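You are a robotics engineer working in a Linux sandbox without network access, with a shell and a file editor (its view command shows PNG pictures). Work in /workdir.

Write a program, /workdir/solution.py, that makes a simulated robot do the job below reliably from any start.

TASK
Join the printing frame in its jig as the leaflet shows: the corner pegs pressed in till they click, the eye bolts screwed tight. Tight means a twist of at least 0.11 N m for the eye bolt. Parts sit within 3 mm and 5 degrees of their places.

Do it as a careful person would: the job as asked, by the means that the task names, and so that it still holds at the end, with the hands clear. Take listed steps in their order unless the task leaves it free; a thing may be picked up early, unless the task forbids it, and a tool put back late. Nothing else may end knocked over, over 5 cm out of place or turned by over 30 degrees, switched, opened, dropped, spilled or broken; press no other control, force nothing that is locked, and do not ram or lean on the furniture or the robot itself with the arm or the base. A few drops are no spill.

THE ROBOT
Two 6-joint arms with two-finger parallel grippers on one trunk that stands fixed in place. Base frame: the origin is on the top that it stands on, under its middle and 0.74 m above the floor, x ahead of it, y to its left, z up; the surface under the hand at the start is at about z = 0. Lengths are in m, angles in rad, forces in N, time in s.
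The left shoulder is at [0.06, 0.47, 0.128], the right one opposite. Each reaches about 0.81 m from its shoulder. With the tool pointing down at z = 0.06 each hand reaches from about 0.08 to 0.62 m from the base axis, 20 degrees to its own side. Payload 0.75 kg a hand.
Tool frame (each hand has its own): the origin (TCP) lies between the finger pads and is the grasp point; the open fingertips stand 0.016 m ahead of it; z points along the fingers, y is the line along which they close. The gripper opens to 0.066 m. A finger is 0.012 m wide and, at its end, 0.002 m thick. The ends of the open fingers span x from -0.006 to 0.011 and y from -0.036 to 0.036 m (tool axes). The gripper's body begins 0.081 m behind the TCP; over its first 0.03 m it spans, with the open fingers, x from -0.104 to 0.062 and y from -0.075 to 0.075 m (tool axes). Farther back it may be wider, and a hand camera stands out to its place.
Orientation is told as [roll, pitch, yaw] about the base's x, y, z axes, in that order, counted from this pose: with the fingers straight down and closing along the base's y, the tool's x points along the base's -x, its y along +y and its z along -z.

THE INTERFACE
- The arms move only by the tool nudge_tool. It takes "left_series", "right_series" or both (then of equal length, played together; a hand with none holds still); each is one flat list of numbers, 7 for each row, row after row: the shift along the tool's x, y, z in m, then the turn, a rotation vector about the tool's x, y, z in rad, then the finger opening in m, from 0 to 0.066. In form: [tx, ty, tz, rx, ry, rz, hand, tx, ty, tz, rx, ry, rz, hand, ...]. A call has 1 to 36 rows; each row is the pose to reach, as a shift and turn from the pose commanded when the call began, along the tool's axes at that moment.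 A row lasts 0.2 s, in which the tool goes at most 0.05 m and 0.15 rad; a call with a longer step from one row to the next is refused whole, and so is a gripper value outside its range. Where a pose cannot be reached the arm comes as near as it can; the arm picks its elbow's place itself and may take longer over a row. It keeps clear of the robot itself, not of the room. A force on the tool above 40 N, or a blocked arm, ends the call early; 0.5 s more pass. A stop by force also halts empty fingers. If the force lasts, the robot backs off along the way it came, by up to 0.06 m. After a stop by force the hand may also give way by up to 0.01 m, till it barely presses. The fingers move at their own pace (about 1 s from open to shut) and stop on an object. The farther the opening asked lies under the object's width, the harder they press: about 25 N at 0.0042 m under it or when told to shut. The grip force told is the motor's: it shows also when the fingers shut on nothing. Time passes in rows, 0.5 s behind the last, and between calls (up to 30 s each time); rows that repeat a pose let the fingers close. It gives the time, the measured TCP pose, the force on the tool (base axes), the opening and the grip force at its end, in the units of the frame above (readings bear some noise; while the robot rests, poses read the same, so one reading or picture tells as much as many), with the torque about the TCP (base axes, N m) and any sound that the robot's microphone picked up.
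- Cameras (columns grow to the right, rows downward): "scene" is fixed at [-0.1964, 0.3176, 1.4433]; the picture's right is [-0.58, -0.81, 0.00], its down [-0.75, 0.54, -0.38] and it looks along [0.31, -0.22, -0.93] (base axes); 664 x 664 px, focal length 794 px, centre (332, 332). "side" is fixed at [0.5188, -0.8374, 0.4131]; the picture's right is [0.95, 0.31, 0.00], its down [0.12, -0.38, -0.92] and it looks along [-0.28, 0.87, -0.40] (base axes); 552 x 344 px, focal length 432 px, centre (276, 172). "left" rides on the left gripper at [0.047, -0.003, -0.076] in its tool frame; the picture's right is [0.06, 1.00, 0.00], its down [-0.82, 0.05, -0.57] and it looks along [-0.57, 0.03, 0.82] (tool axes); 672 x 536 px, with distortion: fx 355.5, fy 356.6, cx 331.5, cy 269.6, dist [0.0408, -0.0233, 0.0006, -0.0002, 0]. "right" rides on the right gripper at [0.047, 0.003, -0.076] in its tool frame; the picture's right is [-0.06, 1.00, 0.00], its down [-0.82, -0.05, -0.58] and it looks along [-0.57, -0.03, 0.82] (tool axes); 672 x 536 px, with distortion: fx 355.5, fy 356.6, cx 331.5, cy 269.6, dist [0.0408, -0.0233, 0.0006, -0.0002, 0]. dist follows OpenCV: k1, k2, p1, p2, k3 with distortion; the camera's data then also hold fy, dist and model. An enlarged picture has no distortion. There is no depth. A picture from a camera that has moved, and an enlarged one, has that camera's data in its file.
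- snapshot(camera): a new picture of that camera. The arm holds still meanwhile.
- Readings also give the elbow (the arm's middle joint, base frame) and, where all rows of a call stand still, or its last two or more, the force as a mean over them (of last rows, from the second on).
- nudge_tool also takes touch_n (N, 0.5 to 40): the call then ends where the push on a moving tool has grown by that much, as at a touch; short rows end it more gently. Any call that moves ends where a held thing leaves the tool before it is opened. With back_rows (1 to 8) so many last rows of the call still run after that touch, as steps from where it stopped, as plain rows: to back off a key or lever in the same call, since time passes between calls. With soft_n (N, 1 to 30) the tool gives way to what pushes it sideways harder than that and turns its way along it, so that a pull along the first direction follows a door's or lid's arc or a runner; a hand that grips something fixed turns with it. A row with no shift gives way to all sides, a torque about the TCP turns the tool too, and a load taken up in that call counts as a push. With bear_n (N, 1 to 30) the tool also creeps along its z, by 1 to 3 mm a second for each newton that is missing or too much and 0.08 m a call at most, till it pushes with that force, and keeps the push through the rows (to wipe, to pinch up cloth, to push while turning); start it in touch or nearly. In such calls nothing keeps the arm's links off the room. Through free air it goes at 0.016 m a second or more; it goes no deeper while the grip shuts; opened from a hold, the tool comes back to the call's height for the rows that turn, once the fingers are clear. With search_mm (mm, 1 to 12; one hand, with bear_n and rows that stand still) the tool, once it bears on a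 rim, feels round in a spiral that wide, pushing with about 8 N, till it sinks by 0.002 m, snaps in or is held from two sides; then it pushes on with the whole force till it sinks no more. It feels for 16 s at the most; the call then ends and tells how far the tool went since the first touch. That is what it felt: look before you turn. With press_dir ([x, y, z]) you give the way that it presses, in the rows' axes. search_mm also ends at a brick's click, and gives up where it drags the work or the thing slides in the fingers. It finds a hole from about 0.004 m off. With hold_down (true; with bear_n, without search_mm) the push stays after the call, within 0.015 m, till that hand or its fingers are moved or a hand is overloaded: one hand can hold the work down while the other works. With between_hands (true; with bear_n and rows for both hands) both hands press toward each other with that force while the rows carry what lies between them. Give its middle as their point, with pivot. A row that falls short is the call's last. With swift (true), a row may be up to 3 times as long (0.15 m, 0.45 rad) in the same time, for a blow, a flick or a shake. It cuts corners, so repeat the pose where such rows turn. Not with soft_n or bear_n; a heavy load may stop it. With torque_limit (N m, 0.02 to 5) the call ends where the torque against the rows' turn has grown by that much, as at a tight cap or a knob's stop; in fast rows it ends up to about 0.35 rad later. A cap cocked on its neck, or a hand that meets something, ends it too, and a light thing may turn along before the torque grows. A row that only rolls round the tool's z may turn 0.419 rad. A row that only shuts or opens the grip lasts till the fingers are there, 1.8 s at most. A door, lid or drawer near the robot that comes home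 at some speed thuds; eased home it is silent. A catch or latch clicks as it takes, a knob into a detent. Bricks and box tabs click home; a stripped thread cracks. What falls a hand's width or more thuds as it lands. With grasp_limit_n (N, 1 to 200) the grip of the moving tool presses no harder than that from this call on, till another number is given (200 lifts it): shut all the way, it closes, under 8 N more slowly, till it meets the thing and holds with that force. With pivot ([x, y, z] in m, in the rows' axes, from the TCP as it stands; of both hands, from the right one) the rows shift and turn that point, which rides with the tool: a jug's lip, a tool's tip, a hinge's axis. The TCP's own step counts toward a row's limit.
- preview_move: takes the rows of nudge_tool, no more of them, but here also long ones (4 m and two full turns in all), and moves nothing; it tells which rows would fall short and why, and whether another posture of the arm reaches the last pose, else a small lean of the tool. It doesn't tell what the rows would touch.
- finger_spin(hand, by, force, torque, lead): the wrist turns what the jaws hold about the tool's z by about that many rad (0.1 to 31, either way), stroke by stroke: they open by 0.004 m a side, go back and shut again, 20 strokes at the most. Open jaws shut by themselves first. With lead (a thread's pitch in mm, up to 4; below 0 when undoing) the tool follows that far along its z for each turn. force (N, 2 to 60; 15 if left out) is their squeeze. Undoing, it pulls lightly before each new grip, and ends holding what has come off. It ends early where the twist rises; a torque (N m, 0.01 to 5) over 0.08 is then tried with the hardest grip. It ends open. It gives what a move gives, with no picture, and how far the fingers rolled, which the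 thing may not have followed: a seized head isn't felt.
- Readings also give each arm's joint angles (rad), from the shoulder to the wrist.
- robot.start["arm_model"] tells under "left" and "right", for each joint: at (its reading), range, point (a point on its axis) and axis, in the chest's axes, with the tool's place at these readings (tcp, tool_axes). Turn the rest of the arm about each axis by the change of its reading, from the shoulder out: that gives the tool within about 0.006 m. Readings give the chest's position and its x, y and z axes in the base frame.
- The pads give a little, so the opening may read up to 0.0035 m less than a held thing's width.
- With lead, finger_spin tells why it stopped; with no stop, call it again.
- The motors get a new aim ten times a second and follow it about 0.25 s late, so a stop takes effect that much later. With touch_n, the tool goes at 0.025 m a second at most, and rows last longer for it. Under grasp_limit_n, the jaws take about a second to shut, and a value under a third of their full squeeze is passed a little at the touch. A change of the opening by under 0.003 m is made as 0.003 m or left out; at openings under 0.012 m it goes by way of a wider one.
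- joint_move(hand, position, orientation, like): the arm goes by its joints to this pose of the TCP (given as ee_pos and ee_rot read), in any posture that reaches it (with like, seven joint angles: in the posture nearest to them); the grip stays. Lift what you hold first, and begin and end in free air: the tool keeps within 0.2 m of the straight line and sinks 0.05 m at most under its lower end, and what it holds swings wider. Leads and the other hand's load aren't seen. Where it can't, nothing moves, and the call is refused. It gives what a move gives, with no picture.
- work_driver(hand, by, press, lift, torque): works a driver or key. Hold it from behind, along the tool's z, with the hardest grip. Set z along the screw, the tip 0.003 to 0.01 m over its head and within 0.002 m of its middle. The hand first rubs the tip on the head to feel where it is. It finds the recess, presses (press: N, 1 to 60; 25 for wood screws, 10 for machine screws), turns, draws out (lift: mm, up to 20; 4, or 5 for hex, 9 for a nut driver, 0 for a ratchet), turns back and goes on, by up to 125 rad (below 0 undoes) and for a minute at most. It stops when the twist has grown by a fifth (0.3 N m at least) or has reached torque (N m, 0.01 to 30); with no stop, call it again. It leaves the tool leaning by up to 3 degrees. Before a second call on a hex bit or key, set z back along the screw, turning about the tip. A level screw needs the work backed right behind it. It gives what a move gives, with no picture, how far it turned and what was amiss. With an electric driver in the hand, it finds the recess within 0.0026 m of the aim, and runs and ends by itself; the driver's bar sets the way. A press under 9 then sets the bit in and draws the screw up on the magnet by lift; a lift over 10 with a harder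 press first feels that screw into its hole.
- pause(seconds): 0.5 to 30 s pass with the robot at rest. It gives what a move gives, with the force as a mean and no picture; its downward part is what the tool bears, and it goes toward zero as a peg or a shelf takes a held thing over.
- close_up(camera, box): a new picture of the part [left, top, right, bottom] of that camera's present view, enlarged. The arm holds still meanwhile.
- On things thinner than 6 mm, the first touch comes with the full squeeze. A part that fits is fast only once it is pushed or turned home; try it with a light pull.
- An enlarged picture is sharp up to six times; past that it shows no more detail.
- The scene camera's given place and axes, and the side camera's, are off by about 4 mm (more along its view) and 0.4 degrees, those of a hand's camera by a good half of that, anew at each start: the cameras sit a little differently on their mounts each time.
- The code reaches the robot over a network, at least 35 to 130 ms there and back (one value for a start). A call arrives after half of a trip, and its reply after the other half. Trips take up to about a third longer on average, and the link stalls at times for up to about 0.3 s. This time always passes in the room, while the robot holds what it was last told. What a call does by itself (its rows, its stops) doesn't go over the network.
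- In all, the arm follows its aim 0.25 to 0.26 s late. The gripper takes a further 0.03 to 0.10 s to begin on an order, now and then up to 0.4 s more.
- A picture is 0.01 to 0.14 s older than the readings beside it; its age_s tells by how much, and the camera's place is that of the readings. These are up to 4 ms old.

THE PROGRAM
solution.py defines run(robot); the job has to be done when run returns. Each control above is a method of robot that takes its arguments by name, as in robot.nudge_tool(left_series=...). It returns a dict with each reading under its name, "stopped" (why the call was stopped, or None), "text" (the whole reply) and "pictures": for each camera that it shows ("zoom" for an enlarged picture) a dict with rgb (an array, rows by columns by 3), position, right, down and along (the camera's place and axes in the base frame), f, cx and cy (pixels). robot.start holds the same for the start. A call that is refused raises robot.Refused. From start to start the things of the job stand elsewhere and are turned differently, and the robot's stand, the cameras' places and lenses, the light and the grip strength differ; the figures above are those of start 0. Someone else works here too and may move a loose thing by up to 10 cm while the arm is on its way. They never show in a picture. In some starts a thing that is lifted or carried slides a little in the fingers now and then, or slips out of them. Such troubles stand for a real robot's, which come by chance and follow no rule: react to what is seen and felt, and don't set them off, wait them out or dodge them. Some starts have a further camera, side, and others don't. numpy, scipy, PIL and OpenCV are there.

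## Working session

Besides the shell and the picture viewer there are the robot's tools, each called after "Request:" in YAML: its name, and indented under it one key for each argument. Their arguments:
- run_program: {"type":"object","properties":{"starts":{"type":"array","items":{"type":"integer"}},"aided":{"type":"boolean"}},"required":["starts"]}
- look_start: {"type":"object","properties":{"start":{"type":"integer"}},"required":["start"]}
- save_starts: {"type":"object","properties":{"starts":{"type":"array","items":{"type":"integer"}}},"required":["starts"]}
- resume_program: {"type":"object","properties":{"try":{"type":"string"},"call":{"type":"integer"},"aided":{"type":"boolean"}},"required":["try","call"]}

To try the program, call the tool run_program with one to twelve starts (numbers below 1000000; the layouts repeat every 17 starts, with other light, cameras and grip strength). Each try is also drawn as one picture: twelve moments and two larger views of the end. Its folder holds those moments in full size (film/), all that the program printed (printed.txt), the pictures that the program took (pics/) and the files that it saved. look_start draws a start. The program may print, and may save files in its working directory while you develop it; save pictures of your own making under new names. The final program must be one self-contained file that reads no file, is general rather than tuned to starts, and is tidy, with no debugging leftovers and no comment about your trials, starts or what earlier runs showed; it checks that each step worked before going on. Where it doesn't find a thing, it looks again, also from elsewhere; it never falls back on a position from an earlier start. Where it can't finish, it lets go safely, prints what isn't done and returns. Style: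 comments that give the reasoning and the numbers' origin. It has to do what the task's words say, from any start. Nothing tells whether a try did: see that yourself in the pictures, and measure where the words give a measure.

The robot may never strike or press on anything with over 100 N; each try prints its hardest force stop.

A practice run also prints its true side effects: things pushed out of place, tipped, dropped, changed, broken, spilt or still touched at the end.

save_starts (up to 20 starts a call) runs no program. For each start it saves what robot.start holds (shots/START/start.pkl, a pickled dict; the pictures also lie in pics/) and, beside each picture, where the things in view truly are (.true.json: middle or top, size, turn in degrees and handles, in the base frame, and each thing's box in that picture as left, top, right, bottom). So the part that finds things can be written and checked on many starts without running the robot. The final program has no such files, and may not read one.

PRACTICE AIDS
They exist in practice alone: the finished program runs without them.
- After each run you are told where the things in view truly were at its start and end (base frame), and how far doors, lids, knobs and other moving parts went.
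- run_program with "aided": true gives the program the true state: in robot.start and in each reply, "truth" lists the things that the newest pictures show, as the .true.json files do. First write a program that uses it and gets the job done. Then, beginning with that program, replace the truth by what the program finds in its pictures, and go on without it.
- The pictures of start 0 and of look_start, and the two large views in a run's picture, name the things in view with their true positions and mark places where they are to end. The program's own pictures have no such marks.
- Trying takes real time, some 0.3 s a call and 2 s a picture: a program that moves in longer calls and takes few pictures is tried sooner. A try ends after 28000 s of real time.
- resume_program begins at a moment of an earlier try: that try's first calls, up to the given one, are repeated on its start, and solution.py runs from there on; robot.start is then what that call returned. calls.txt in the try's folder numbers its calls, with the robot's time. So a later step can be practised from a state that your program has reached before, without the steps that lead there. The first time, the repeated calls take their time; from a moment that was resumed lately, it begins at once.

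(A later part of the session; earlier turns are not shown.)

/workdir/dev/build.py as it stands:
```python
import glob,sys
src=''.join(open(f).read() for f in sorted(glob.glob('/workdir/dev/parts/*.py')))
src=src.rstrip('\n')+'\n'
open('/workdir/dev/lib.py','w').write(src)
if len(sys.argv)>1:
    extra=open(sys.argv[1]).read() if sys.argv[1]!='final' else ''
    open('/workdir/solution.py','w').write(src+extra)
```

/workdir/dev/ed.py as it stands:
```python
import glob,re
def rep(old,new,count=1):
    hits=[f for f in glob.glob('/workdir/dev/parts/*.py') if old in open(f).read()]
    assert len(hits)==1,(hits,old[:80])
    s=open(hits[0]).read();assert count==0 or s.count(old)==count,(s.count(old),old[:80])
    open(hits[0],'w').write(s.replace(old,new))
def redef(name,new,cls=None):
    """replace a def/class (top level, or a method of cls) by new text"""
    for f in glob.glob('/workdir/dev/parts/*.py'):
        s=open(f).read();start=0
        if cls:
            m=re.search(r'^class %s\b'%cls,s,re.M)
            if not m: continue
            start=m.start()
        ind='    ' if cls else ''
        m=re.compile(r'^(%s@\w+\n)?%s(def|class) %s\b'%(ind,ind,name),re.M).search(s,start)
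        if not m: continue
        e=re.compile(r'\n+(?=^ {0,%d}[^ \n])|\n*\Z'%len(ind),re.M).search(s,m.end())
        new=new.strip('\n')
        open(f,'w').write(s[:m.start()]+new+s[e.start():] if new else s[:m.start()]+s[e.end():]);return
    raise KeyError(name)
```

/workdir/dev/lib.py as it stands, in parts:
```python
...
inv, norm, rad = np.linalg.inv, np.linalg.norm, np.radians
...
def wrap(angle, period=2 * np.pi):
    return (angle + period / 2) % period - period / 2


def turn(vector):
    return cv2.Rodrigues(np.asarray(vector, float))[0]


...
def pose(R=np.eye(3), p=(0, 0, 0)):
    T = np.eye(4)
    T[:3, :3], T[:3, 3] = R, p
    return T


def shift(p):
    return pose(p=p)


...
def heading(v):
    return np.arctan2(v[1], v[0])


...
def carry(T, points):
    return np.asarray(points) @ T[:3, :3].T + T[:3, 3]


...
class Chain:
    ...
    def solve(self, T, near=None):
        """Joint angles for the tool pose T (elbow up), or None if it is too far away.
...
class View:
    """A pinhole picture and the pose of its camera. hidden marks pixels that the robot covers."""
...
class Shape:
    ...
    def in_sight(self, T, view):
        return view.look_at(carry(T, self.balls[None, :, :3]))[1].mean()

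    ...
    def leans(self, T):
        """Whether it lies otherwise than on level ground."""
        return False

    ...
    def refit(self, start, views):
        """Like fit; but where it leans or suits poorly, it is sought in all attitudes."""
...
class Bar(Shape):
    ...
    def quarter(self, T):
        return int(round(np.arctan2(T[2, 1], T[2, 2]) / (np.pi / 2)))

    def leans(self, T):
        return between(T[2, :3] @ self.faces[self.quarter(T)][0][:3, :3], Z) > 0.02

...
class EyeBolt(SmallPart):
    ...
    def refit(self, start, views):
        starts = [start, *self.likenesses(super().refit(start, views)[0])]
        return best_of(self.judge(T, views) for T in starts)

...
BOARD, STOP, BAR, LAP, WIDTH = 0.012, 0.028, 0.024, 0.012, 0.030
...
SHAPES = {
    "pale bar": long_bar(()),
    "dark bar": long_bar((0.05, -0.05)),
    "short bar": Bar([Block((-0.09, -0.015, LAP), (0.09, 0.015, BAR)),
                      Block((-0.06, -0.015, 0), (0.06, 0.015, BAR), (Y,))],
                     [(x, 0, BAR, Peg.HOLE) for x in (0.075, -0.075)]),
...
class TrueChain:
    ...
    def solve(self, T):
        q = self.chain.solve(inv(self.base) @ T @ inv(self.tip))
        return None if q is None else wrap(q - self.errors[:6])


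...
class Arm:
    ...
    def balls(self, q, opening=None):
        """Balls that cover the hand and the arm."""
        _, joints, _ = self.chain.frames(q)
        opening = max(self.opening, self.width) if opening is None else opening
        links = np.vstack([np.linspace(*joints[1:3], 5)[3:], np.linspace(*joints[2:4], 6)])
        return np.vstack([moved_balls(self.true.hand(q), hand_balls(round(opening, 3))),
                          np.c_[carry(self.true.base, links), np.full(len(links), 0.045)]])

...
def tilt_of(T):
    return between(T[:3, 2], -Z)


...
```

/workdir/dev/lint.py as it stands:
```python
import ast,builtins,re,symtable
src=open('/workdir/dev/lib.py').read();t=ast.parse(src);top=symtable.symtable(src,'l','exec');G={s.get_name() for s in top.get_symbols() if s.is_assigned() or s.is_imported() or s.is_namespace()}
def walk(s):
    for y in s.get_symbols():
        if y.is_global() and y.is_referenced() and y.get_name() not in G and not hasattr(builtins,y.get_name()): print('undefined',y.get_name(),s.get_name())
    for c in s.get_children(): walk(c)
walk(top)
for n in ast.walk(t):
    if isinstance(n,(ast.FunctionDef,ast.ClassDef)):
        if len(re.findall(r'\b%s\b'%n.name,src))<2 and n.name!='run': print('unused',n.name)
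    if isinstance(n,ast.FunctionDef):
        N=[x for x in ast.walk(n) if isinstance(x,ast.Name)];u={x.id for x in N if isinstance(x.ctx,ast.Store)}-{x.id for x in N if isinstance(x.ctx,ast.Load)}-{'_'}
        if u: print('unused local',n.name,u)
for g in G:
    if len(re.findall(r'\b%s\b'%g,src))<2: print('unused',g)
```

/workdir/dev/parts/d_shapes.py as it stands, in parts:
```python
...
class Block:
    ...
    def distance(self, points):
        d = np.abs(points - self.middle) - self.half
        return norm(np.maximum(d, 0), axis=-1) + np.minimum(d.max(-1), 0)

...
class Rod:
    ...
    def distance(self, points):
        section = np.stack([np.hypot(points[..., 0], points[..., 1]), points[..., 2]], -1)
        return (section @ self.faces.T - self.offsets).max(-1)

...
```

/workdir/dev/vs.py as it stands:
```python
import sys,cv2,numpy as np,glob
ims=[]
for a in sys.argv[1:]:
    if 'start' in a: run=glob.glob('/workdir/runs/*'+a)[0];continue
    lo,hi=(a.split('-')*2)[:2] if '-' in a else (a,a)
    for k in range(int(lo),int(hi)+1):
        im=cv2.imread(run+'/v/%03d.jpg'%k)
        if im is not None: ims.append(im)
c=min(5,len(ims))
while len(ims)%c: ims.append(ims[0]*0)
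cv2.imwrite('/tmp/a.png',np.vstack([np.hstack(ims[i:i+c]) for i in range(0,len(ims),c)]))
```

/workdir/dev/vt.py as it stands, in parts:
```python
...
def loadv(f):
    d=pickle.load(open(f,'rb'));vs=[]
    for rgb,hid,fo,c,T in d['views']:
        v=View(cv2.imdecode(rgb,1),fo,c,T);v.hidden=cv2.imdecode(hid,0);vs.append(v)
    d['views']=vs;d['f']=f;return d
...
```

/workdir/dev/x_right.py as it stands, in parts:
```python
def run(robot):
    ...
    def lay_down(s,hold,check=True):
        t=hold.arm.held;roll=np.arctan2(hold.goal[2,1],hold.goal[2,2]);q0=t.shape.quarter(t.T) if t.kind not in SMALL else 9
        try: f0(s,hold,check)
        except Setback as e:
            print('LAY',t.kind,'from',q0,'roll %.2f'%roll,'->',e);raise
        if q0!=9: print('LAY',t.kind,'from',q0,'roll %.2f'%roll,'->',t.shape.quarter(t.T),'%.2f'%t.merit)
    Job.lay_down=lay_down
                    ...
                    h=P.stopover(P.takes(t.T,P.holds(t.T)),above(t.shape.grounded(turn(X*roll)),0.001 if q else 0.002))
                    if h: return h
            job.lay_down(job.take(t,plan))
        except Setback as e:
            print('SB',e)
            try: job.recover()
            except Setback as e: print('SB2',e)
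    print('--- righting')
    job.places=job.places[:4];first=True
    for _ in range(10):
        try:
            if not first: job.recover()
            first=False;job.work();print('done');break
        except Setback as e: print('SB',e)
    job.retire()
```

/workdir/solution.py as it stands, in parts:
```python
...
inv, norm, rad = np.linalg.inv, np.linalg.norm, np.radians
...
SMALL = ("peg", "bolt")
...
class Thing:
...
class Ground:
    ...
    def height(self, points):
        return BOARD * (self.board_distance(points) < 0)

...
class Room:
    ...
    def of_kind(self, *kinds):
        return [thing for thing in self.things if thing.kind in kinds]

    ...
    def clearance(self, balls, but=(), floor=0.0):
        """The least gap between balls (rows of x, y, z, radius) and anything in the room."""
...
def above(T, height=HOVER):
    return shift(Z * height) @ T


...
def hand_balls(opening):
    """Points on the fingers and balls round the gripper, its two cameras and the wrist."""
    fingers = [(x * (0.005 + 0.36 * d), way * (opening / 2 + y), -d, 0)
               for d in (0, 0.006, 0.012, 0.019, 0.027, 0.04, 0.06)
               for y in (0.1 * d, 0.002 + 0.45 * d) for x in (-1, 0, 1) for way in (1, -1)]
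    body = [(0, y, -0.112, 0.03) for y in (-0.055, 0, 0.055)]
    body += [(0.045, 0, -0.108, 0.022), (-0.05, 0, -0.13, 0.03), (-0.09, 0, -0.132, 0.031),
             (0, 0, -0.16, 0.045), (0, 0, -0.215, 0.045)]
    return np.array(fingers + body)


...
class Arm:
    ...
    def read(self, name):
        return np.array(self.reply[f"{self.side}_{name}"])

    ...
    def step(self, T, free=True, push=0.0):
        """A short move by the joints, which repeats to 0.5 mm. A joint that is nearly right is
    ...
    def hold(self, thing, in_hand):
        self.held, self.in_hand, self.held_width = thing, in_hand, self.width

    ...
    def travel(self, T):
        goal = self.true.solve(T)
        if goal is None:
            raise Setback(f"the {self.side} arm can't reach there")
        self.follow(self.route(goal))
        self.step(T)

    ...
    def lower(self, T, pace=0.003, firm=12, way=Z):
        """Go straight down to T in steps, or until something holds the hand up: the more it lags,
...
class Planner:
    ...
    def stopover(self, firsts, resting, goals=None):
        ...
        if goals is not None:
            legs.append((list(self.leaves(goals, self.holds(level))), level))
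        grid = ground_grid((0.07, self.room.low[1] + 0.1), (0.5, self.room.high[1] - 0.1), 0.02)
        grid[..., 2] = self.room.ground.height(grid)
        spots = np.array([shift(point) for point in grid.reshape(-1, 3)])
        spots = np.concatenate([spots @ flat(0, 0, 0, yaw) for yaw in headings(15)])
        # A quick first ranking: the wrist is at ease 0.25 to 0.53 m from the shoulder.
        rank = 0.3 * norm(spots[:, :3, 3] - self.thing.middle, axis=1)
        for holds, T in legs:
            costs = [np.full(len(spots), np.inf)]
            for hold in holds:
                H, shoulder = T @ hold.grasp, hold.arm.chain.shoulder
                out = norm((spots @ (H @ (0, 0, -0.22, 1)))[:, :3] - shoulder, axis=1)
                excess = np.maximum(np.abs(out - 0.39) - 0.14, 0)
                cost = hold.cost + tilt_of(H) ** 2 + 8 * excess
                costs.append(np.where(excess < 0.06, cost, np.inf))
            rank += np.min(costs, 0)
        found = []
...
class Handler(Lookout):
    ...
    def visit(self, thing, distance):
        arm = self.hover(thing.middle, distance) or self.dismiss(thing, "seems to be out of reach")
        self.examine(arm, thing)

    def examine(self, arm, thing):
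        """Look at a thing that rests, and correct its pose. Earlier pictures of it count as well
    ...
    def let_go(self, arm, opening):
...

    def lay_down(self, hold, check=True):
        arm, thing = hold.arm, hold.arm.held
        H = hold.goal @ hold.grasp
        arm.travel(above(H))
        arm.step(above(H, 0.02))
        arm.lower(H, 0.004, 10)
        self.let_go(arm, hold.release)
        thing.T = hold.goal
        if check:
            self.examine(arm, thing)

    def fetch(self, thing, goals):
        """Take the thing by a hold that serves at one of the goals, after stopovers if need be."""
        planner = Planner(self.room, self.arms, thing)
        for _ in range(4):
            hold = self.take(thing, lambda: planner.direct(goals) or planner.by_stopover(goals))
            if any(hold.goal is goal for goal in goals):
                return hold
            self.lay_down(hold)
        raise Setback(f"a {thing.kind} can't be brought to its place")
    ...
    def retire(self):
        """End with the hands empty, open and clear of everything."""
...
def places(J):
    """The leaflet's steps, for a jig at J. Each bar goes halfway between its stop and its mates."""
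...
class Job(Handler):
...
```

```bash
cd /workdir/dev; cat vt.py | head -30; cat > t_tip.py <<'E'
from vt import *
import pickle
def load(f):
    d=pickle.load(open(f,'rb'));vs=[]
    for a,h,fo,c,T in d['views']:
        v=View(cv2.imdecode(a,1),fo,c,T);v.hidden=cv2.imdecode(h,0);vs.append(v)
    return d,vs
for f in sorted(glob.glob('/workdir/runs/049_*/v/*.pkl')):
    d=pickle.load(open(f,'rb'))
    if not(d['tag'].startswith('ex') and 'bar' in d['tag']): continue
    sh=SHAPES[d['tag'][3:]];T=d['T0'];ex=wrap(np.arctan2(T[2,1],T[2,2]),np.pi/2)
    if abs(ex)<.4 or tilt_of(d['H'])<.8: continue
    d,vs=load(f)
    c=carry(T,sh.corners);e=c[c[:,2].argmin()];to=e*(1,1,0)+Z*(BOARD if e[2]>.008 else 0)
    P=shift(to)@pose(turn(-T[:3,0]*ex))@shift(-e)@T
    vs=[v for v in vs if sh.in_sight(P,v)>.2]
    F,m,s=sh.refit(P,vs)
    print(f[14:],d['tag'],sh.quarter(P),'->',sh.quarter(F),'%.2f %.2f'%(m,s),len(vs),(P[:3,:3].T@(carry(F,sh.middle)-carry(P,sh.middle))*1e3).round(1),'leans'*int(sh.leans(F)),flush=True)
E
timeout 550 ./py t_tip.py; ./py vs.py 049_start312 5-6; sed -n '/def tries/,/^$/p' parts/g_room.py
```

```text
from lib import *
import lib,sys,glob,pickle,time,spy
spy.__dict__.update({k:v for k,v in lib.__dict__.items() if not k.startswith('__')})
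from spy import overlay
np.set_printoptions(suppress=True,precision=2,linewidth=190)
def loadv(f):
    d=pickle.load(open(f,'rb'));vs=[]
    for rgb,hid,fo,c,T in d['views']:
        v=View(cv2.imdecode(rgb,1),fo,c,T);v.hidden=cv2.imdecode(hid,0);vs.append(v)
    d['views']=vs;d['f']=f;return d
def allv(pat,tag):
    for f in sorted(glob.glob('/workdir/runs/%s/v/*.pkl'%pat)):
        if tag in pickle.load(open(f,'rb'))['tag']: yield loadv(f)
def sheet(ims,cols,out='/tmp/a.png'):
    ims=list(ims)
    while len(ims)%cols: ims.append(ims[0]*0)
    cv2.imwrite(out,np.vstack([np.hstack(ims[i:i+cols]) for i in range(0,len(ims),cols)])[...,::-1])
049_start312/v/002.pkl ex short bar 1 -> 1 1.27 1.00 2 [ 0.3 -0.   2.9] 
049_start312/v/004.pkl ex short bar -1 -> -1 1.37 0.77 2 [0.5 0.  1. ] 
049_start312/v/006.pkl ex dark bar 1 -> 1 0.73 1.00 2 [16.6 11.2 -2.5] leans
049_start312/v/011.pkl ex dark bar 1 -> -1 0.67 1.00 2 [-6.8  0.5 -2.4] leans
049_start312/v/013.pkl ex short bar -2 -> -2 1.29 0.67 1 [ 3.8 -2.5  0. ] 
049_start312/v/015.pkl ex short bar -1 -> -1 1.28 0.84 2 [ 0.2 -0.  -1.1] 
049_start312/v/026.pkl ex short bar 1 -> 1 1.33 1.00 2 [-0.6 -0.2 -5.1] 
049_start312/v/029.pkl ex short bar 0 -> 0 1.62 1.00 2 [ 0.2 -3.8 -0. ] 
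049_start312/v/037.pkl ex short bar 0 -> 0 1.64 0.91 2 [ 0.9 -0.2 -0. ] 
049_start330/v/002.pkl ex short bar 1 -> 1 1.38 1.00 2 [-1.6 -0.   1.6] 
049_start330/v/004.pkl ex dark bar 1 -> 1 1.62 0.67 2 [ 0.  -0.   1.6] 
049_start330/v/006.pkl ex short bar -1 -> -1 1.35 1.00 2 [ 0.4 -0.   1.3] 
049_start330/v/010.pkl ex dark bar -2 -> -2 1.62 0.62 2 [-0.  -2.5  0. ] 
049_start330/v/013.pkl ex short bar -2 -> 1 0.93 0.98 2 [-1.5  2.5  6.4] leans
049_start330/v/016.pkl ex short bar 2 -> -2 1.36 0.94 2 [-0.3  3.4  0. ] 
049_start330/v/019.pkl ex short bar 1 -> -1 0.87 0.94 2 [-6.1 14.8 -4.7] leans
049_start330/v/022.pkl ex dark bar 1 -> 1 1.65 0.82 2 [ 0.6 -0.3 -5.1] 
049_start330/v/024.pkl ex dark bar 0 -> 0 1.62 0.77 2 [-0.7  2.8 -0. ] 
049_start331/v/002.pkl ex short bar 1 -> 1 1.36 1.00 2 [-0.2 -0.  -1. ] 
049_start331/v/004.pkl ex short bar 1 -> 1 1.33 1.00 2 [ 0.6 -0.3  5.7] 
049_start331/v/006.pkl ex dark bar 1 -> 1 1.59 1.00 2 [ 0.2 -0.   1.4] 
049_start331/v/008.pkl ex short bar 2 -> -2 1.41 1.00 2 [0.  3.1 0. ] 
049_start331/v/011.pkl ex short bar -2 -> 2 1.38 0.78 2 [ 1.  -0.1  0. ] 
049_start331/v/013.pkl ex dark bar 2 -> -2 1.51 1.00 2 [ 0.7  2.6 -0. ] 
049_start331/v/016.pkl ex dark bar 1 -> 1 1.58 1.00 2 [ 0.9 -0.2 -4.6] 
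049_start331/v/019.pkl ex dark bar 0 -> 0 1.57 1.00 2 [-1.   0.1  0.4] 
049_start331/v/030.pkl ex short bar 1 -> 1 0.98 1.00 2 [ 3.2 -6.6  0. ] leans
049_start331/v/033.pkl ex short bar -1 -> -1 1.16 0.98 2 [ 1.7  2.6 -3.2] leans
049_start331/v/036.pkl ex short bar 0 -> 0 1.66 0.97 2 [-0.1 -2.9 -0. ] 
049_start332/v/002.pkl ex short bar -1 -> -1 1.34 1.00 2 [-1.  -0.5  2.7] 
049_start332/v/004.pkl ex dark bar -1 -> -1 1.49 0.65 2 [0.8 0.  0.8] 
049_start332/v/006.pkl ex short bar -1 -> -1 1.36 0.80 2 [-2.4  0.   3.9] 
049_start332/v/009.pkl ex short bar -2 -> -2 1.46 0.86 2 [-0.2 -2.4 -0. ] 
049_start332/v/012.pkl ex dark bar -2 -> -2 1.44 0.65 2 [ 0.4 -4.3  0. ] 
049_start332/v/014.pkl ex short bar 2 -> -2 0.93 1.00 2 [0.2 1.4 1.6] leans
049_start332/v/017.pkl ex short bar -1 -> -1 0.95 0.97 2 [ 0.8 10.1  0.9] leans
049_start332/v/020.pkl ex short bar 1 -> 1 0.93 0.98 2 [-2.1 -8.6 -2.2] leans
049_start332/v/023.pkl ex dark bar -1 -> -1 1.62 0.96 2 [ 0.  0. -4.] 
049_start332/v/027.pkl ex dark bar 0 -> 0 1.54 0.88 2 [2.2 7.8 6.2] leans
049_start332/v/040.pkl ex short bar -1 -> -1 1.32 1.00 2 [ 3.3  0.  -4.9] 
049_start332/v/043.pkl ex short bar 0 -> 0 1.66 0.93 2 [ 2.7  3.9 -0.5] 
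049_start332/v/049.pkl ex short bar -1 -> 1 1.33 0.78 2 [-2.8  0.1 -7. ] 
049_start332/v/051.pkl ex short bar 0 -> 0 1.66 0.98 2 [ 1.1 -5.5 -0.5] 
049_start333/v/002.pkl ex dark bar 1 -> 1 1.25 0.75 2 [ 0.6 -0.   3.8] 
049_start333/v/004.pkl ex short bar -1 -> -1 1.29 1.00 2 [-1.   0.   3.2] 
049_start333/v/006.pkl ex short bar 1 -> 1 1.35 1.00 2 [-1.1 -0.   3.4] 
049_start333/v/009.pkl ex dark bar 2 -> 2 1.55 0.62 2 [-0.3  0.2  0. ] 
049_start333/v/011.pkl ex short bar 2 -> -2 1.34 1.00 2 [-0.7  0.2  0. ] 
049_start333/v/014.pkl ex short bar -2 -> -2 1.53 0.95 2 [ 0.7 -2.8  0. ] 
049_start333/v/017.pkl ex dark bar 1 -> -1 1.02 0.66 2 [ 4.4 -6.4  1.9] leans
049_start333/v/020.pkl ex short bar -1 -> -1 0.96 0.90 2 [ 0.7  6.1 -4.6] leans
049_start333/v/023.pkl ex dark bar -1 -> -1 1.49 0.98 2 [-0.5 -1.1 -4.1] leans
049_start333/v/030.pkl ex dark bar -1 -> -1 1.48 1.00 2 [ 0.7 -3.8 -0.1] leans
049_start333/v/033.pkl ex dark bar 0 -> 0 1.61 1.00 2 [ 0.2 -1.2 -0. ] 
049_start334/v/002.pkl ex short bar -1 -> -1 1.32 1.00 2 [1.  0.  1.7] 
049_start334/v/004.pkl ex short bar -1 -> -1 1.12 0.95 2 [-1.  -6.2 -1. ] leans
049_start334/v/006.pkl ex dark bar 1 -> 1 1.65 1.00 2 [ 0.1 -0.2  4.6] 
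049_start334/v/011.pkl ex short bar 2 -> 2 1.38 0.67 2 [-0.3  1.   0. ] 
049_start334/v/013.pkl ex dark bar -2 -> -2 1.67 1.00 2 [-0.  -2.5  0. ] 
049_start334/v/016.pkl ex short bar -2 -> 2 1.35 0.98 2 [-2.2 -5.5  0.2] 
049_start334/v/019.pkl ex short bar 1 -> 1 0.93 0.98 2 [-6.5 -8.4 -1.5] leans
049_start334/v/021.pkl ex dark bar 1 -> 1 1.34 1.00 2 [-3.2 17.8  0.3] leans
049_start334/v/023.pkl ex dark bar 0 -> 0 1.58 1.00 2 [-0.6  1.  -0. ] 
049_start334/v/034.pkl ex short bar -1 -> -1 1.35 1.00 2 [-2.1  0.2 -4.5] 
049_start334/v/037.pkl ex short bar 0 -> 0 1.67 0.95 2 [-1.   6.7 -0.4] 
049_start334/v/046.pkl ex short bar -1 -> -1 1.26 0.79 2 [ 1.4  0.  -3.9] 
049_start334/v/049.pkl ex short bar 0 -> 0 1.61 0.96 2 [ 0.7 -1.5 -0. ] 
049_start335/v/002.pkl ex short bar -1 -> 1 0.87 1.00 2 [-1.9  6.5  3.6] 
049_start335/v/004.pkl ex dark bar -1 -> -1 1.33 1.00 2 [ -2.3 -14.1   1.4] leans
049_start335/v/006.pkl ex short bar 1 -> 1 1.29 0.80 2 [-1.9 -0.   5.4] 
049_start335/v/008.pkl ex short bar 1 -> 1 1.34 1.00 2 [0.7 1.  2.9] 
049_start335/v/011.pkl ex dark bar -2 -> -2 1.62 0.98 2 [ 0.1 -2.8  0. ] 
049_start335/v/014.pkl ex short bar 2 -> 2 1.36 0.75 2 [-0.1  0.7  0. ] 
049_start335/v/016.pkl ex short bar -2 -> 2 1.31 1.00 2 [-1.  -1.1 -0. ] 
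049_start335/v/019.pkl ex dark bar -1 -> -1 1.32 1.00 2 [0.2 0.  0.7] 
049_start335/v/022.pkl ex dark bar 0 -> 0 1.52 0.98 2 [-0.5  2.7 -0. ] 
049_start335/v/038.pkl ex short bar 1 -> -1 1.11 1.00 2 [ 0.   1.6 -1.9] leans
049_start335/v/041.pkl ex short bar 0 -> 0 1.50 0.95 2 [ 0.  -0.8 -0. ] 
049_start336/v/002.pkl ex short bar 1 -> 1 1.33 0.78 2 [ 0.4 -0.   2.6] 
049_start336/v/004.pkl ex short bar -1 -> -1 1.36 1.00 2 [-1.3  0.6  2.1] 
049_start336/v/006.pkl ex dark bar -1 -> -1 1.59 1.00 2 [0.  0.  3.1] 
049_start336/v/009.pkl ex short bar -2 -> 2 1.42 1.00 2 [-1.6 -1.9  0. ] 
049_start336/v/014.pkl ex short bar 2 -> -2 1.46 0.96 2 [ 1.3 -1.7  0. ] 
049_start336/v/016.pkl ex dark bar -2 -> -2 1.65 0.61 2 [ 1.1 -6.2  0.4] 
049_start336/v/019.pkl ex dark bar 1 -> 1 1.62 0.67 2 [ 0.4 -0.  -3.2] 
049_start336/v/021.pkl ex dark bar 0 -> 0 1.60 0.58 2 [ 0.8  2.5 -0. ] 
    def tries(self, H):
        """How often a hand has been at that pose before."""
        return sum(norm(gap(H, T) / np.repeat([0.008, 0.25], 3)) < 1 for T in self.tried
                   if abs(H[0, 3] - T[0, 3]) < 0.008)
```

```bash
cd /workdir; cd dev; ./py vs.py 049_start312 5-6; diff -r parts ../data/parts_v11
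```

```text
diff -r parts/k_handle.py ../data/parts_v11/k_handle.py
212,213d211
<         """A bar is aimed 5 mm too low, so that it stands on the bench when the fingers open:
<         one that is leant over would otherwise roll back off the lower finger."""
218c216
<         arm.lower(H if thing.kind in SMALL else above(H, -0.005), firm=10)
---
>         arm.lower(H, 0.004, 10)
```

View /tmp/a.png

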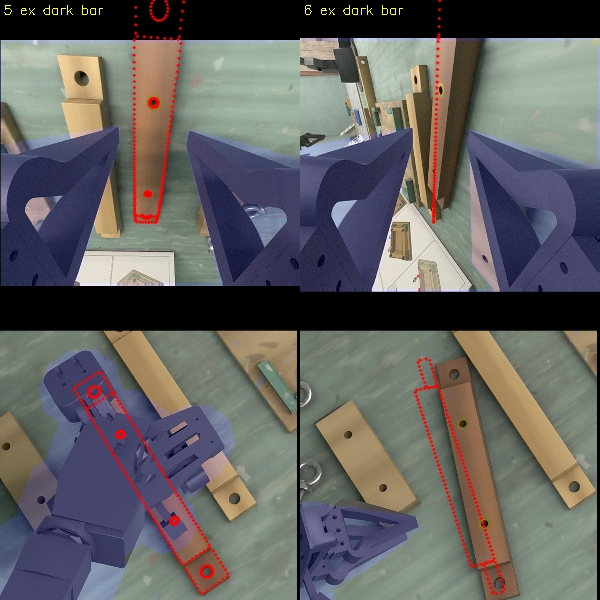

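```bash
cd /workdir/dev; cat > t_tmp.py <<'E'
from vt import *
class R: pass
job,todo=spy.load(lib.__dict__,R(),'/workdir/runs/049_start312/ck_2.4376.pkl')
d=loadv('/workdir/runs/049_start312/v/006.pkl');arm=job.arms[0]
for t in job.room.things+job.room.fixed: print(t.kind,t.middle*1e3,np.degrees(heading(t.T[:3,0])),np.ptp(t.shape.corners,axis=0)*1e3)
H=d['H'].copy();print(H)
H[:3,3]=(.232,.3271,.0225)
for o in (.03,.04,.043):
    b=arm.balls(arm.true.solve(H),o)
    for t in job.room.things:
        dd=t.distance(b[:,:3])-b[:,3]
        if dd.min()<.02: print(o,t.kind,'%.1f'%(dd.min()*1e3),b[dd.argmin()]*1e3,carry(inv(H),b[dd.argmin(),:3])*1e3)
E
./py t_tmp.py; sed -n '/^class Fingers/,/^class /p' parts/d_shapes.py; sed -n '/def clearance/,/^$/p' parts/g_room.py
```

```text
pale bar [300.25 220.18  12.  ] 178.81783082987138 [240.  30.  24.]
peg holder [ 331.94 -371.2    15.  ] 0.08152954316234165 [200.  40.  30.]
bolt holder [332.16 369.11  12.  ] 179.9803635378096 [120.  40.  24.]
bolt [355.05 427.28   8.4 ] 45.67454485664464 [27.63 15.07 45.51]
peg [ 317.35 -171.75    9.12] 73.662780839237 [17.19 17.19 34.  ]
peg [ 184.39 -268.26    9.11] -78.00977655645568 [17.19 17.19 34.  ]
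bolt [443.48 388.91   8.22] -96.66481064901411 [27.63 15.07 45.51]
peg [ 403.12 -166.13    9.15] -110.89661135243921 [17.19 17.19 34.  ]
peg [ 285.58 -430.92    9.11] 73.89377582054995 [17.19 17.19 34.  ]
short bar [ 460.5  -275.49   16.31] 15.144301231549713 [180.  30.  24.]
short bar [ 169.32 -202.57   25.28] 0.06077882887285908 [180.  30.  24.]
stand [ 60.2 470.2  80. ] 0.0 [231.82 231.82 160.  ]
stand [  60.2 -469.8   80. ] 0.0 [231.82 231.82 160.  ]
mast [-72.58  -0.   291.09] 0.0 [125.57 125.57 600.  ]
leaflet [576.8  112.68 141.32] -90.32507894871966 [470. 345.  30.]
clutter [ 455.63 -724.85   50.  ] 0.0 [144.89 144.89 100.  ]
clutter [ 666.91 -612.18   50.  ] 0.0 [144.89 144.89 100.  ]
clutter [ 319.64 -751.16   50.  ] 0.0 [144.89 144.89 100.  ]
[[-0.96  0.15 -0.23  0.24]
 [ 0.27  0.46 -0.84  0.36]
 [-0.02 -0.87 -0.48  0.06]
 [ 0.    0.    0.    1.  ]]
0.03 bolt holder 1.8 [277.74 390.9   13.54   0.  ] [-26.6  44.  -60. ]
0.04 bolt holder 4.1 [278.47 393.22   9.17   0.  ] [-26.6  49.  -60. ]
0.043 bolt holder 4.0 [275.34 383.28  27.97   0.  ] [-26.6  27.5 -60. ]
    def clearance(self, balls, but=(), floor=0.0):
        """The least gap between balls (rows of x, y, z, radius) and anything in the room."""
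        points, radii = balls[:, :3], balls[:, 3]
        gaps = [points[:, 2] - floor, (self.high - points[:, :2]).min(1) + 0.02,
                (points[:, :2] - self.low).min(1) + 0.02]
        least = min((g - radii).min() for g in gaps)
        for thing in self.fixed + self.things + [self.jig]:
            near = norm(points - thing.middle, axis=1) - radii < thing.shape.radius + least
            if near.any() and thing not in but:
                least = min(least, (thing.distance(points[near]) - radii[near]).min())
        return least
```

```bash
cd /workdir/dev; sed -n '/^class Thing/,/def chart/p' parts/g_room.py; grep -n "def height" -A6 parts/*.py; grep -n "^LEVEL" parts/*.py
```

```text
parts/f_locate.py:41:    def height(self, points):
parts/f_locate.py-42-        return BOARD * (self.board_distance(points) < 0)
parts/f_locate.py-43-
parts/f_locate.py-44-    def matches(self, view, cell, reach):
parts/f_locate.py-45-        """Rows of [a point of the ground, its pixel in the view, a 2 x 2 weight]."""
parts/f_locate.py-46-        height = view.eye[2]
parts/f_locate.py-47-        middle, half = (view.eye + view.T[:3, 2] * height)[:2], 0.08 + height
parts/d_shapes.py:6:LEVEL = np.array([0.003, 0.003, 1e-5, 1e-5, 1e-5, 0.03])  # the slack of a thing that lies flat
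```

```bash
cd /workdir/dev; cat parts/g_room.py; grep -n "class Thing" -A40 parts/*.py | cut -d- -f3- | head -60
```

```text
# ---------------------------------------------------------------- what is known of the room

class Setback(Exception):
    """A step didn't work; it may be tried again."""


class Refusal(Setback):
    """The robot has refused a call, and nothing has moved."""


class Room:
    def __init__(self, shoulders):
        self.jig = self.ground = None
        self.things, self.refuted = [], []
        self.tried = []  # poses at which a hand has gripped or looked; a new try takes another
        self.stands = [Thing("stand", shift(shoulder * (1, 1, 0))) for shoulder in shoulders]
        self.fixed = self.stands + [Thing("mast", pose(turn(-Y * rad(14))))]
        self.low, self.high = np.full(2, -np.inf), np.full(2, np.inf)

    def of_kind(self, *kinds):
        return [thing for thing in self.things if thing.kind in kinds]

    def lacking(self):
        return collections.Counter(STOCK) - collections.Counter(thing.kind for thing in self.things)

    def holes(self):
        """The holes in the frame's top so far, as rows of x, y, z and radius."""
        return [hole for bar in self.things if bar.mounted
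                for hole in moved_balls(bar.T, bar.shape.holes) if hole[2] > TOP - LAP / 2]

    def tries(self, H):
        """How often a hand has been at that pose before."""
        return sum(norm(gap(H, T) / np.repeat([0.008, 0.25], 3)) < 1 for T in self.tried
                   if abs(H[0, 3] - T[0, 3]) < 0.008)

    def bodies(self, above=0.0, things=None):
        """Convex parts of everything, or of these things, as far as they rise above that height.
        The jig's board counts as ground."""
        things = [self.jig] + self.fixed + self.things if things is None else things
        bodies = [body for thing in things for body in thing.bodies()[thing is self.jig:]]
        return [np.maximum(body, (-9, -9, above)) for body in bodies if body[:, 2].max() > above]

    def sight(self, view, thing):
        """The view with what may stand in front of the thing blanked out."""
        points = thing.points[::3]
        steps = np.geomspace(0.004, norm(view.eye - thing.middle), 30)[:, None]
        rays = points + steps[..., None] * unit(view.eye - points)
        others = [t for t in [self.jig] + self.fixed + self.things
                  if t is not thing and (t.distance(rays) < 0.004 + 0.1 * steps).any()]
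        # Of a part that stands in a hole it is the head that shows, not the middle.
        head = carry(thing.T, Z * thing.shape.HEAD) if thing.kind in SMALL else thing.middle
        return view.without(self.bodies(max(thing.middle[2], head[2]) + 0.002, others), 1)

    def chart(self, plan):
        """Learn the fixed things from a plan of the whole bench.

        The camera's told height may be over 1 % off; the spacing of holes and screws shows by how
        much. By that measure things look 2 mm farther away than they are.
        """
        tones, wooden = Tones(plan), [kind for kind in STOCK if kind not in SMALL]
        self.jig = find_jig(tones)
        if self.jig is None or find_leaflet(tones) is None:
            raise Setback("the jig or the leaflet isn't to be seen")
        self.ground = Ground(plan, self.jig)
        for _ in range(2):
            wood, rises = find_wood(tones, self.ground.height, wooden), []
            for rims, T in [(SCREWS, self.jig.T)] + [(Rims(t.shape.holes), t.T) for t in wood]:
                depth = np.r_[unit(plan.eye - T[:3, 3]) * 0.03, 0, 0, 0]
                rises.append(gap(T, rims.fit(T, [plan], np.c_[np.diag(LEVEL), depth])[0])[2])
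            plan.T = shift(-Z * (np.median(rises) + 0.002)) @ plan.T
            self.jig.T = SCREWS.fit(self.jig.T, [plan], LEVEL * 2, 0.008)[0]
        self.jig.T = fit_edges(self.jig.shape, self.jig.T, [plan], LEVEL, (0.0015, 0.001, 0.001))[0]
        self.fixed.append(find_leaflet(tones))

    def finish_chart(self):
        """Whatever else is big is clutter, such as the ink tub."""
        plan = self.ground.plan
        tones, self.ground.plan = Tones(plan), plan.without(self.bodies(), 4)
        # The walls aren't mapped, so the arms stay over the ground that the job's things cover.
        corners = np.vstack(self.bodies(things=self.things + [self.jig]))[:, :2]
        fixed = np.vstack(self.bodies())[:, :2]
        self.low = np.minimum(corners.min(0) - 0.12, fixed.min(0))
        self.high = np.maximum(corners.max(0) + (0.03, 0.12), fixed.max(0) - 0.01)
        for pixel in tones.blobs(self.foreign(tones) & (tones.wood | tones.white), 0.0005, 0.03)[0]:
            spot = plan.on_plane(pixel, 0.07) * (1, 1, 0)
            if spot[0] > 0.3:
                self.fixed.append(Thing("clutter", shift(spot)))

    def foreign(self, tones):
        """Pixels on and near what is neither bench nor known, and is wider than any part (4 cm)."""
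        known = tones.plan.covered(self.bodies() + self.jig.bodies(), 8)
        core = ndimage.distance_transform_edt(~tones.green & ~known) > tones.pixels(0.023)
        return ndimage.distance_transform_edt(~core) < tones.pixels(0.028)

    def relief(self, points, also=()):
        """The height of what lies under or over each of the points, small parts aside."""
        levels = np.arange(0.001, 0.062, 0.002)
        columns = np.multiply(points, (1, 1, 0))[..., None, :] + np.outer(levels, Z)
        near = [thing for thing in (*self.things, *also)
                if thing.kind not in SMALL and thing.distance(columns[..., 15, :]).min() < 0.031]
        inside = np.any([thing.distance(columns) < 0 for thing in (self.jig, *near)], 0)
        return (inside * (levels + 0.001)).max(-1)

    def settled(self, shape, T):
        """The level pose T of a bar, let down and tipped till its middle is as low as it gets."""
        points = carry(T, shape.underside())
        levers = np.c_[np.ones(len(points)), (points - T[:3, 3])[:, :2]]
        up, a, b = linprog(X, -levers, points[:, 2] - self.relief(points), bounds=(-0.7, 0.7)).x
        return pose(swing(Z, (-a, -b, 1)) @ T[:3, :3], T[:3, 3] + Z * up)

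    def poses_by_holes(self, tones, kind):
        """Poses that put a bar's end holes on two that are seen, however it is raised or rolled."""
        faces, wood = SHAPES[kind].faces[::2], tones.wood_of(kind)
        heights = ground_grid((0.012, 0.012), (0.07, 0.07), 0.009).reshape(-1, 3, 1)[:, :2]
        known = [tones.plan.project(carry(t.T, h[:3])) for t in self.things for h in t.shape.holes]
        holes = [hole for hole in find_holes(tones)
                 if all(norm(hole - other) > tones.pixels(0.004) for other in known)]
        for pair in itertools.combinations(holes[:6], 2):
            if wood[tuple(np.linspace(*pair).astype(int).T[::-1])].mean() < 0.7:
                continue
            for (axes, face), z, roll in itertools.product(faces, heights, np.arange(-2, 3) / 4):
                a, b = tones.plan.on_plane(pair, z)
                if abs(norm(a - b) - 2 * face.holes[0, 0]) < 0.002:
                    R = swing((a - b) * (1, 1, 0), a - b) @ turn(Z * heading(a - b))
                    T = pose(R @ turn(X * roll), (a + b) / 2) @ shift(-Z * face.holes[0, 2])
                    points = carry(T, face.underside())
                    if abs((points[:, 2] - self.relief(points)).min()) < 0.006:
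                        yield T @ inv(axes)

    def poses_by_strip(self, tones, kind):
        """Poses that lay a bar on a strip of wood that nothing known accounts for."""
        plan, shape = tones.plan, SHAPES[kind]
        board = plan.covered(self.jig.bodies()[:1], 3) & (plan.hidden == 0)
        # On the jig's board, which is wood as well, it shows as a change since the first plan.
        pixels = ground_grid((0, 0), plan.hidden.shape[::-1], 1)[..., :2]
        before, mapped = self.ground.plan.look_at(plan.on_plane(pixels, BOARD))
        change = blur(np.log((plan.rgb + 8.0) / (before + 8)), 2)
        change = (change - np.median(change[mapped & (plan.hidden == 0)], 0)).mean(-1)
        changed = change < -0.1 if kind == "dark bar" else change > 0.08
        field = np.where(tones.wood_of(kind) & (changed | ~(board & mapped)), 1, -1)
        field *= plan.without(self.bodies(), 2).hidden == 0
        half = shape.corners.max(0) + (0, -0.001, 1)
        T, share = match_stencil(plan, field, 0.02, lambda points: (np.abs(points) < half).all(-1))
        steps = ground_grid((-3, -2), (4, 3), 1).reshape(-1, 3) * 0.0045 if share > 0.25 else ()
        for (axes, face), step in itertools.product(shape.faces, steps):
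            start = T @ shift(step)
            pixel = plan.project(start[:3, 3] + 0.02 * Z)
            for _ in range(2):  # it has to stay where it is seen, however high it lies
                middle = carry(self.settled(face, start), face.middle)
                start = shift(plan.on_plane(pixel, middle[2]) - middle) @ start
            yield self.settled(face, start) @ inv(axes)

    def find_fallen(self, tones, kind):
        """A bar that lies askew, or with the wrong face up."""
        shape, found = SHAPES[kind], []
        for poses in (self.poses_by_holes, self.poses_by_strip):
            if all(thing.merit < shape.SURE for thing in found):
                fits = [shape.fit(T, [tones.plan], shape.slack(True)) for T in poses(tones, kind)]
                found += [Thing(kind, T, merit) for T, merit, _ in fits if merit > 0.95]
        return found

    def find_small(self, tones):
        """The pegs and bolts that are lacking, with doubtful ones."""
        plan, wanted, found = tones.plan, self.lacking(), []
        taken = plan.covered(self.bodies(things=self.of_kind(*SMALL)), 2) | self.foreign(tones)
        spots = small_spots(tones, (plan.hidden == 0) & ~taken)
        for askew, kind in itertools.product((False, True), SMALL):
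            shape = SHAPES[kind]
            height = shape.HEAD_HEIGHT + 0.005 * askew
            for pixel in spots[kind][:wanted[kind] + 3]:
                # Going down the line of sight, it lies where it first comes near a top.
                ray = plan.on_plane(pixel, np.array([[TOP], [0.03], [BAR], [BOARD], [0]]) + height)
                mark = ray[(self.relief(ray) > ray[:, 2] - height - 0.001).argmax()]
                sure = [t for t in found if t.merit > 1]
                if (sum(t.kind == kind for t in sure) < wanted[kind]
                        and all(t.distance(mark) > 0.008 for t in sure)):
                    near = Thing(kind, shape.lying(mark, 0))
                    T, merit, _ = shape.find([self.sight(plan, near)], near.T, askew)
                    found.append(Thing(kind, T, merit - 0.08 * askew))
        return found

    def find_standing(self, plan):
        """Pegs and bolts that stand in the frame's holes. An empty hole has a merit under 0.9."""
        for hole in self.holes():
            kind = "peg" if hole[3] == Peg.HOLE else "bolt"
            near = Thing(kind, shift(hole[:3] - Z * SHAPES[kind].ENTRY))
            T, merit, sighted = near.shape.fit_standing(near.T, [self.sight(plan, near)])
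            if merit * sighted > 1.05:
                yield Thing(kind, T, merit)

    def spot(self, plan):
        """Look in a plan for the things that are lacking."""
        tones, known = Tones(plan.without(self.bodies(things=self.fixed), 1)), list(self.things)
        wooden = [kind for kind in self.lacking() if kind not in SMALL]
        self.adopt(find_wood(tones, self.ground.height, wooden))
        for kind in self.lacking().elements():
            if kind not in SMALL:
                self.adopt(self.find_fallen(tones, kind))
        self.adopt(self.find_standing(plan))
        if any(kind in SMALL for kind in self.lacking()):
            self.adopt(self.find_small(tones))
        for thing in self.things[len(known):]:
            thing.views = [self.sight(plan, thing)]

    def adopt(self, finds):
        """Take the best finds for the lacking things. One counts for less where a closer look
        has shown nothing before."""
        def worth(thing):
            letdowns = sum(t.kind == thing.kind and t.overlaps(thing) for t in self.refuted)
            return thing.merit - 0.2 * letdowns

        for thing in sorted(finds, key=worth, reverse=True):
            if (self.lacking()[thing.kind] and worth(thing) > 0.5
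                    and not any(map(thing.overlaps, self.things))):
                self.things.append(thing)

    def clearance(self, balls, but=(), floor=0.0):
        """The least gap between balls (rows of x, y, z, radius) and anything in the room."""
        points, radii = balls[:, :3], balls[:, 3]
        gaps = [points[:, 2] - floor, (self.high - points[:, :2]).min(1) + 0.02,
                (points[:, :2] - self.low).min(1) + 0.02]
        least = min((g - radii).min() for g in gaps)
        for thing in self.fixed + self.things + [self.jig]:
            near = norm(points - thing.middle, axis=1) - radii < thing.shape.radius + least
            if near.any() and thing not in but:
                least = min(least, (thing.distance(points[near]) - radii[near]).min())
        return least
parts/e_find.py:9:class Thing:
    def __init__(self, kind, T, merit=1.0):
        self.kind, self.T, self.shape = kind, T, SHAPES[kind]
        self.merit = merit  # how well its shape suited the pictures
        self.views = []  # pictures of it since it last moved
        self.mounted = False  # whether it is in its place in the frame

    @property
    def middle(self):
        return carry(self.T, self.shape.middle)

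    @property
    def askew(self):
        return self.shape.leans(self.T)

    @property
    def points(self):
        return carry(self.T, self.shape.balls[:, :3])

    def distance(self, points):
        return self.shape.distance(carry(inv(self.T), points))

    def overlaps(self, other):
        return (norm(self.middle - other.middle) < 0.012
                or (other.distance(self.points) < 0.002).mean() > 0.3)

    def bodies(self):
        return [carry(self.T, solid.corners) for solid in self.shape.solids]


class Tones:
    """A plan view's pixels sorted by colour against the green bench, which takes out the cast.

    In natural logarithms, wood is 0.5 to 0.8 warmer (red over blue) and 0.3 to 0.55 redder (red
    over green) than the bench; grey things are 0.1 to 0.2 redder; shadows keep the bench's hue.
    """

    def __init__(self, plan):
        self.plan, self.cell = plan, plan.eye[2] / plan.focal
        seen = plan.hidden == 0
        r, g, b = np.moveaxis(np.log(blur(plan.rgb.astype(np.float32), 1.2) + 6), -1, 0)
```

```bash
cd /workdir/dev; cat > e_tmp.py <<'E'
from ed import *
rep('''for d in (0, 0.006, 0.012, 0.019, 0.027, 0.04, 0.06)''','''for d in (0, 0.006, 0.012, 0.019, 0.027, 0.037, 0.048, 0.06, 0.072)''')
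rep('''        self.stands = [Thing("stand"''','''        self.shunned = []  # spots at which laying a thing down has gone wrong
        self.stands = [Thing("stand"''')
rep('''    def poses_by_holes(self''','''    def tipped(self, shape, T):
        """Where a bar comes to lie that is let go at T, standing on one long edge."""
        edge = min(carry(T, shape.corners), key=lambda corner: corner[2])
        foot = *edge[:2], self.ground.height(T[:3, 3])
        lean = wrap(np.arctan2(T[2, 1], T[2, 2]), np.pi / 2)
        return pose(turn(-lean * T[:3, 0]), foot) @ shift(-edge) @ T

    def poses_by_holes(self''')
rep('''        for holds, T in legs:
            costs = [np.full''','''        rank += sum(norm(spots[:, :3, 3] - spot, axis=1) < 0.08 for spot in self.room.shunned)
        for holds, T in legs:
            costs = [np.full''')
redef('lay_down','''
    def lay_down(self, hold, check=True):
        """A bar is aimed 5 mm too low, so that it stands on the bench when the fingers open:
        one that is leant over would otherwise roll back off the lower finger."""
        arm, thing = hold.arm, hold.arm.held
        H, bar = hold.goal @ hold.grasp, thing.kind not in SMALL
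        self.room.shunned.append(hold.goal[:3, 3])  # until all has gone well there
        arm.travel(above(H))
        arm.step(above(H, 0.02))
        arm.lower(above(H, -0.005 * bar), firm=10)
        self.let_go(arm, hold.release)
        thing.T = hold.goal
        if check and bar and thing.askew:  # the leaning hand has a poor view of it
            thing.T = self.room.tipped(thing.shape, thing.T)
            self.visit(thing, 0.07)
        elif check:
            self.examine(arm, thing)
        self.room.shunned.pop()
''',cls='Handler')
E
./py e_tmp.py; ./py - <<'E'
s=open('/workdir/dev/x_right.py').read()
s=s.replace("    job.places=job.places[:4];first=True\n","    first=True\n    class Done(Exception): pass\n    def stop(*a): raise Done\n    Job.set_small=stop\n")
s=s.replace("        except Setback as e: print('SB',e)\n    job.retire()","        except Setback as e: print('SB',e)\n        except Done: print('done');break\n    job.retire()")
s=s.replace("if q0!=9: print('LAY',t.kind,'from',q0,'roll %.2f'%roll,'->',t.shape.quarter(t.T),'%.2f'%t.merit)","if q0!=9: print('%s %d>%d>%d %.1f'%(t.kind[0],q0,t.shape.quarter(hold.goal),t.shape.quarter(t.T),t.merit),end=' | ')")
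s=s.replace("print('LAY',t.kind,'from',q0,'roll %.2f'%roll,'->',e);raise","print('%s %d>%d FAIL'%(t.kind[0],q0,t.shape.quarter(hold.goal) if q0!=9 else 9),end=' ');raise")
open('/workdir/dev/x_right.py','w').write(s)
E
./py build.py x_right.py; ./py lint.py; ./py - <<'E'
from vt import *
class R: pass
job,todo=spy.load(lib.__dict__,R(),'/workdir/runs/049_start312/ck_2.4376.pkl')
d=loadv('/workdir/runs/049_start312/v/006.pkl');arm=job.arms[0]
H=d['H'].copy();H[:3,3]=(.232,.3271,.0225)
print([job.room.clearance(arm.balls(arm.true.solve(H),o),job.room.of_kind('dark bar'))*1e3 for o in(.036,.04,.043)])
P=job.room.tipped(SHAPES['dark bar'],d['T0']);print(P,SHAPES['dark bar'].leans(P))
E
```

```text
unused run
[np.float64(-1.3477813414356012), np.float64(-1.3477813414356012), np.float64(-1.3477813414356012)]
[[-0.97 -0.    0.26  0.27]
 [ 0.26 -0.    0.97  0.31]
 [ 0.    1.    0.    0.02]
 [ 0.    0.    0.    1.  ]] False
```

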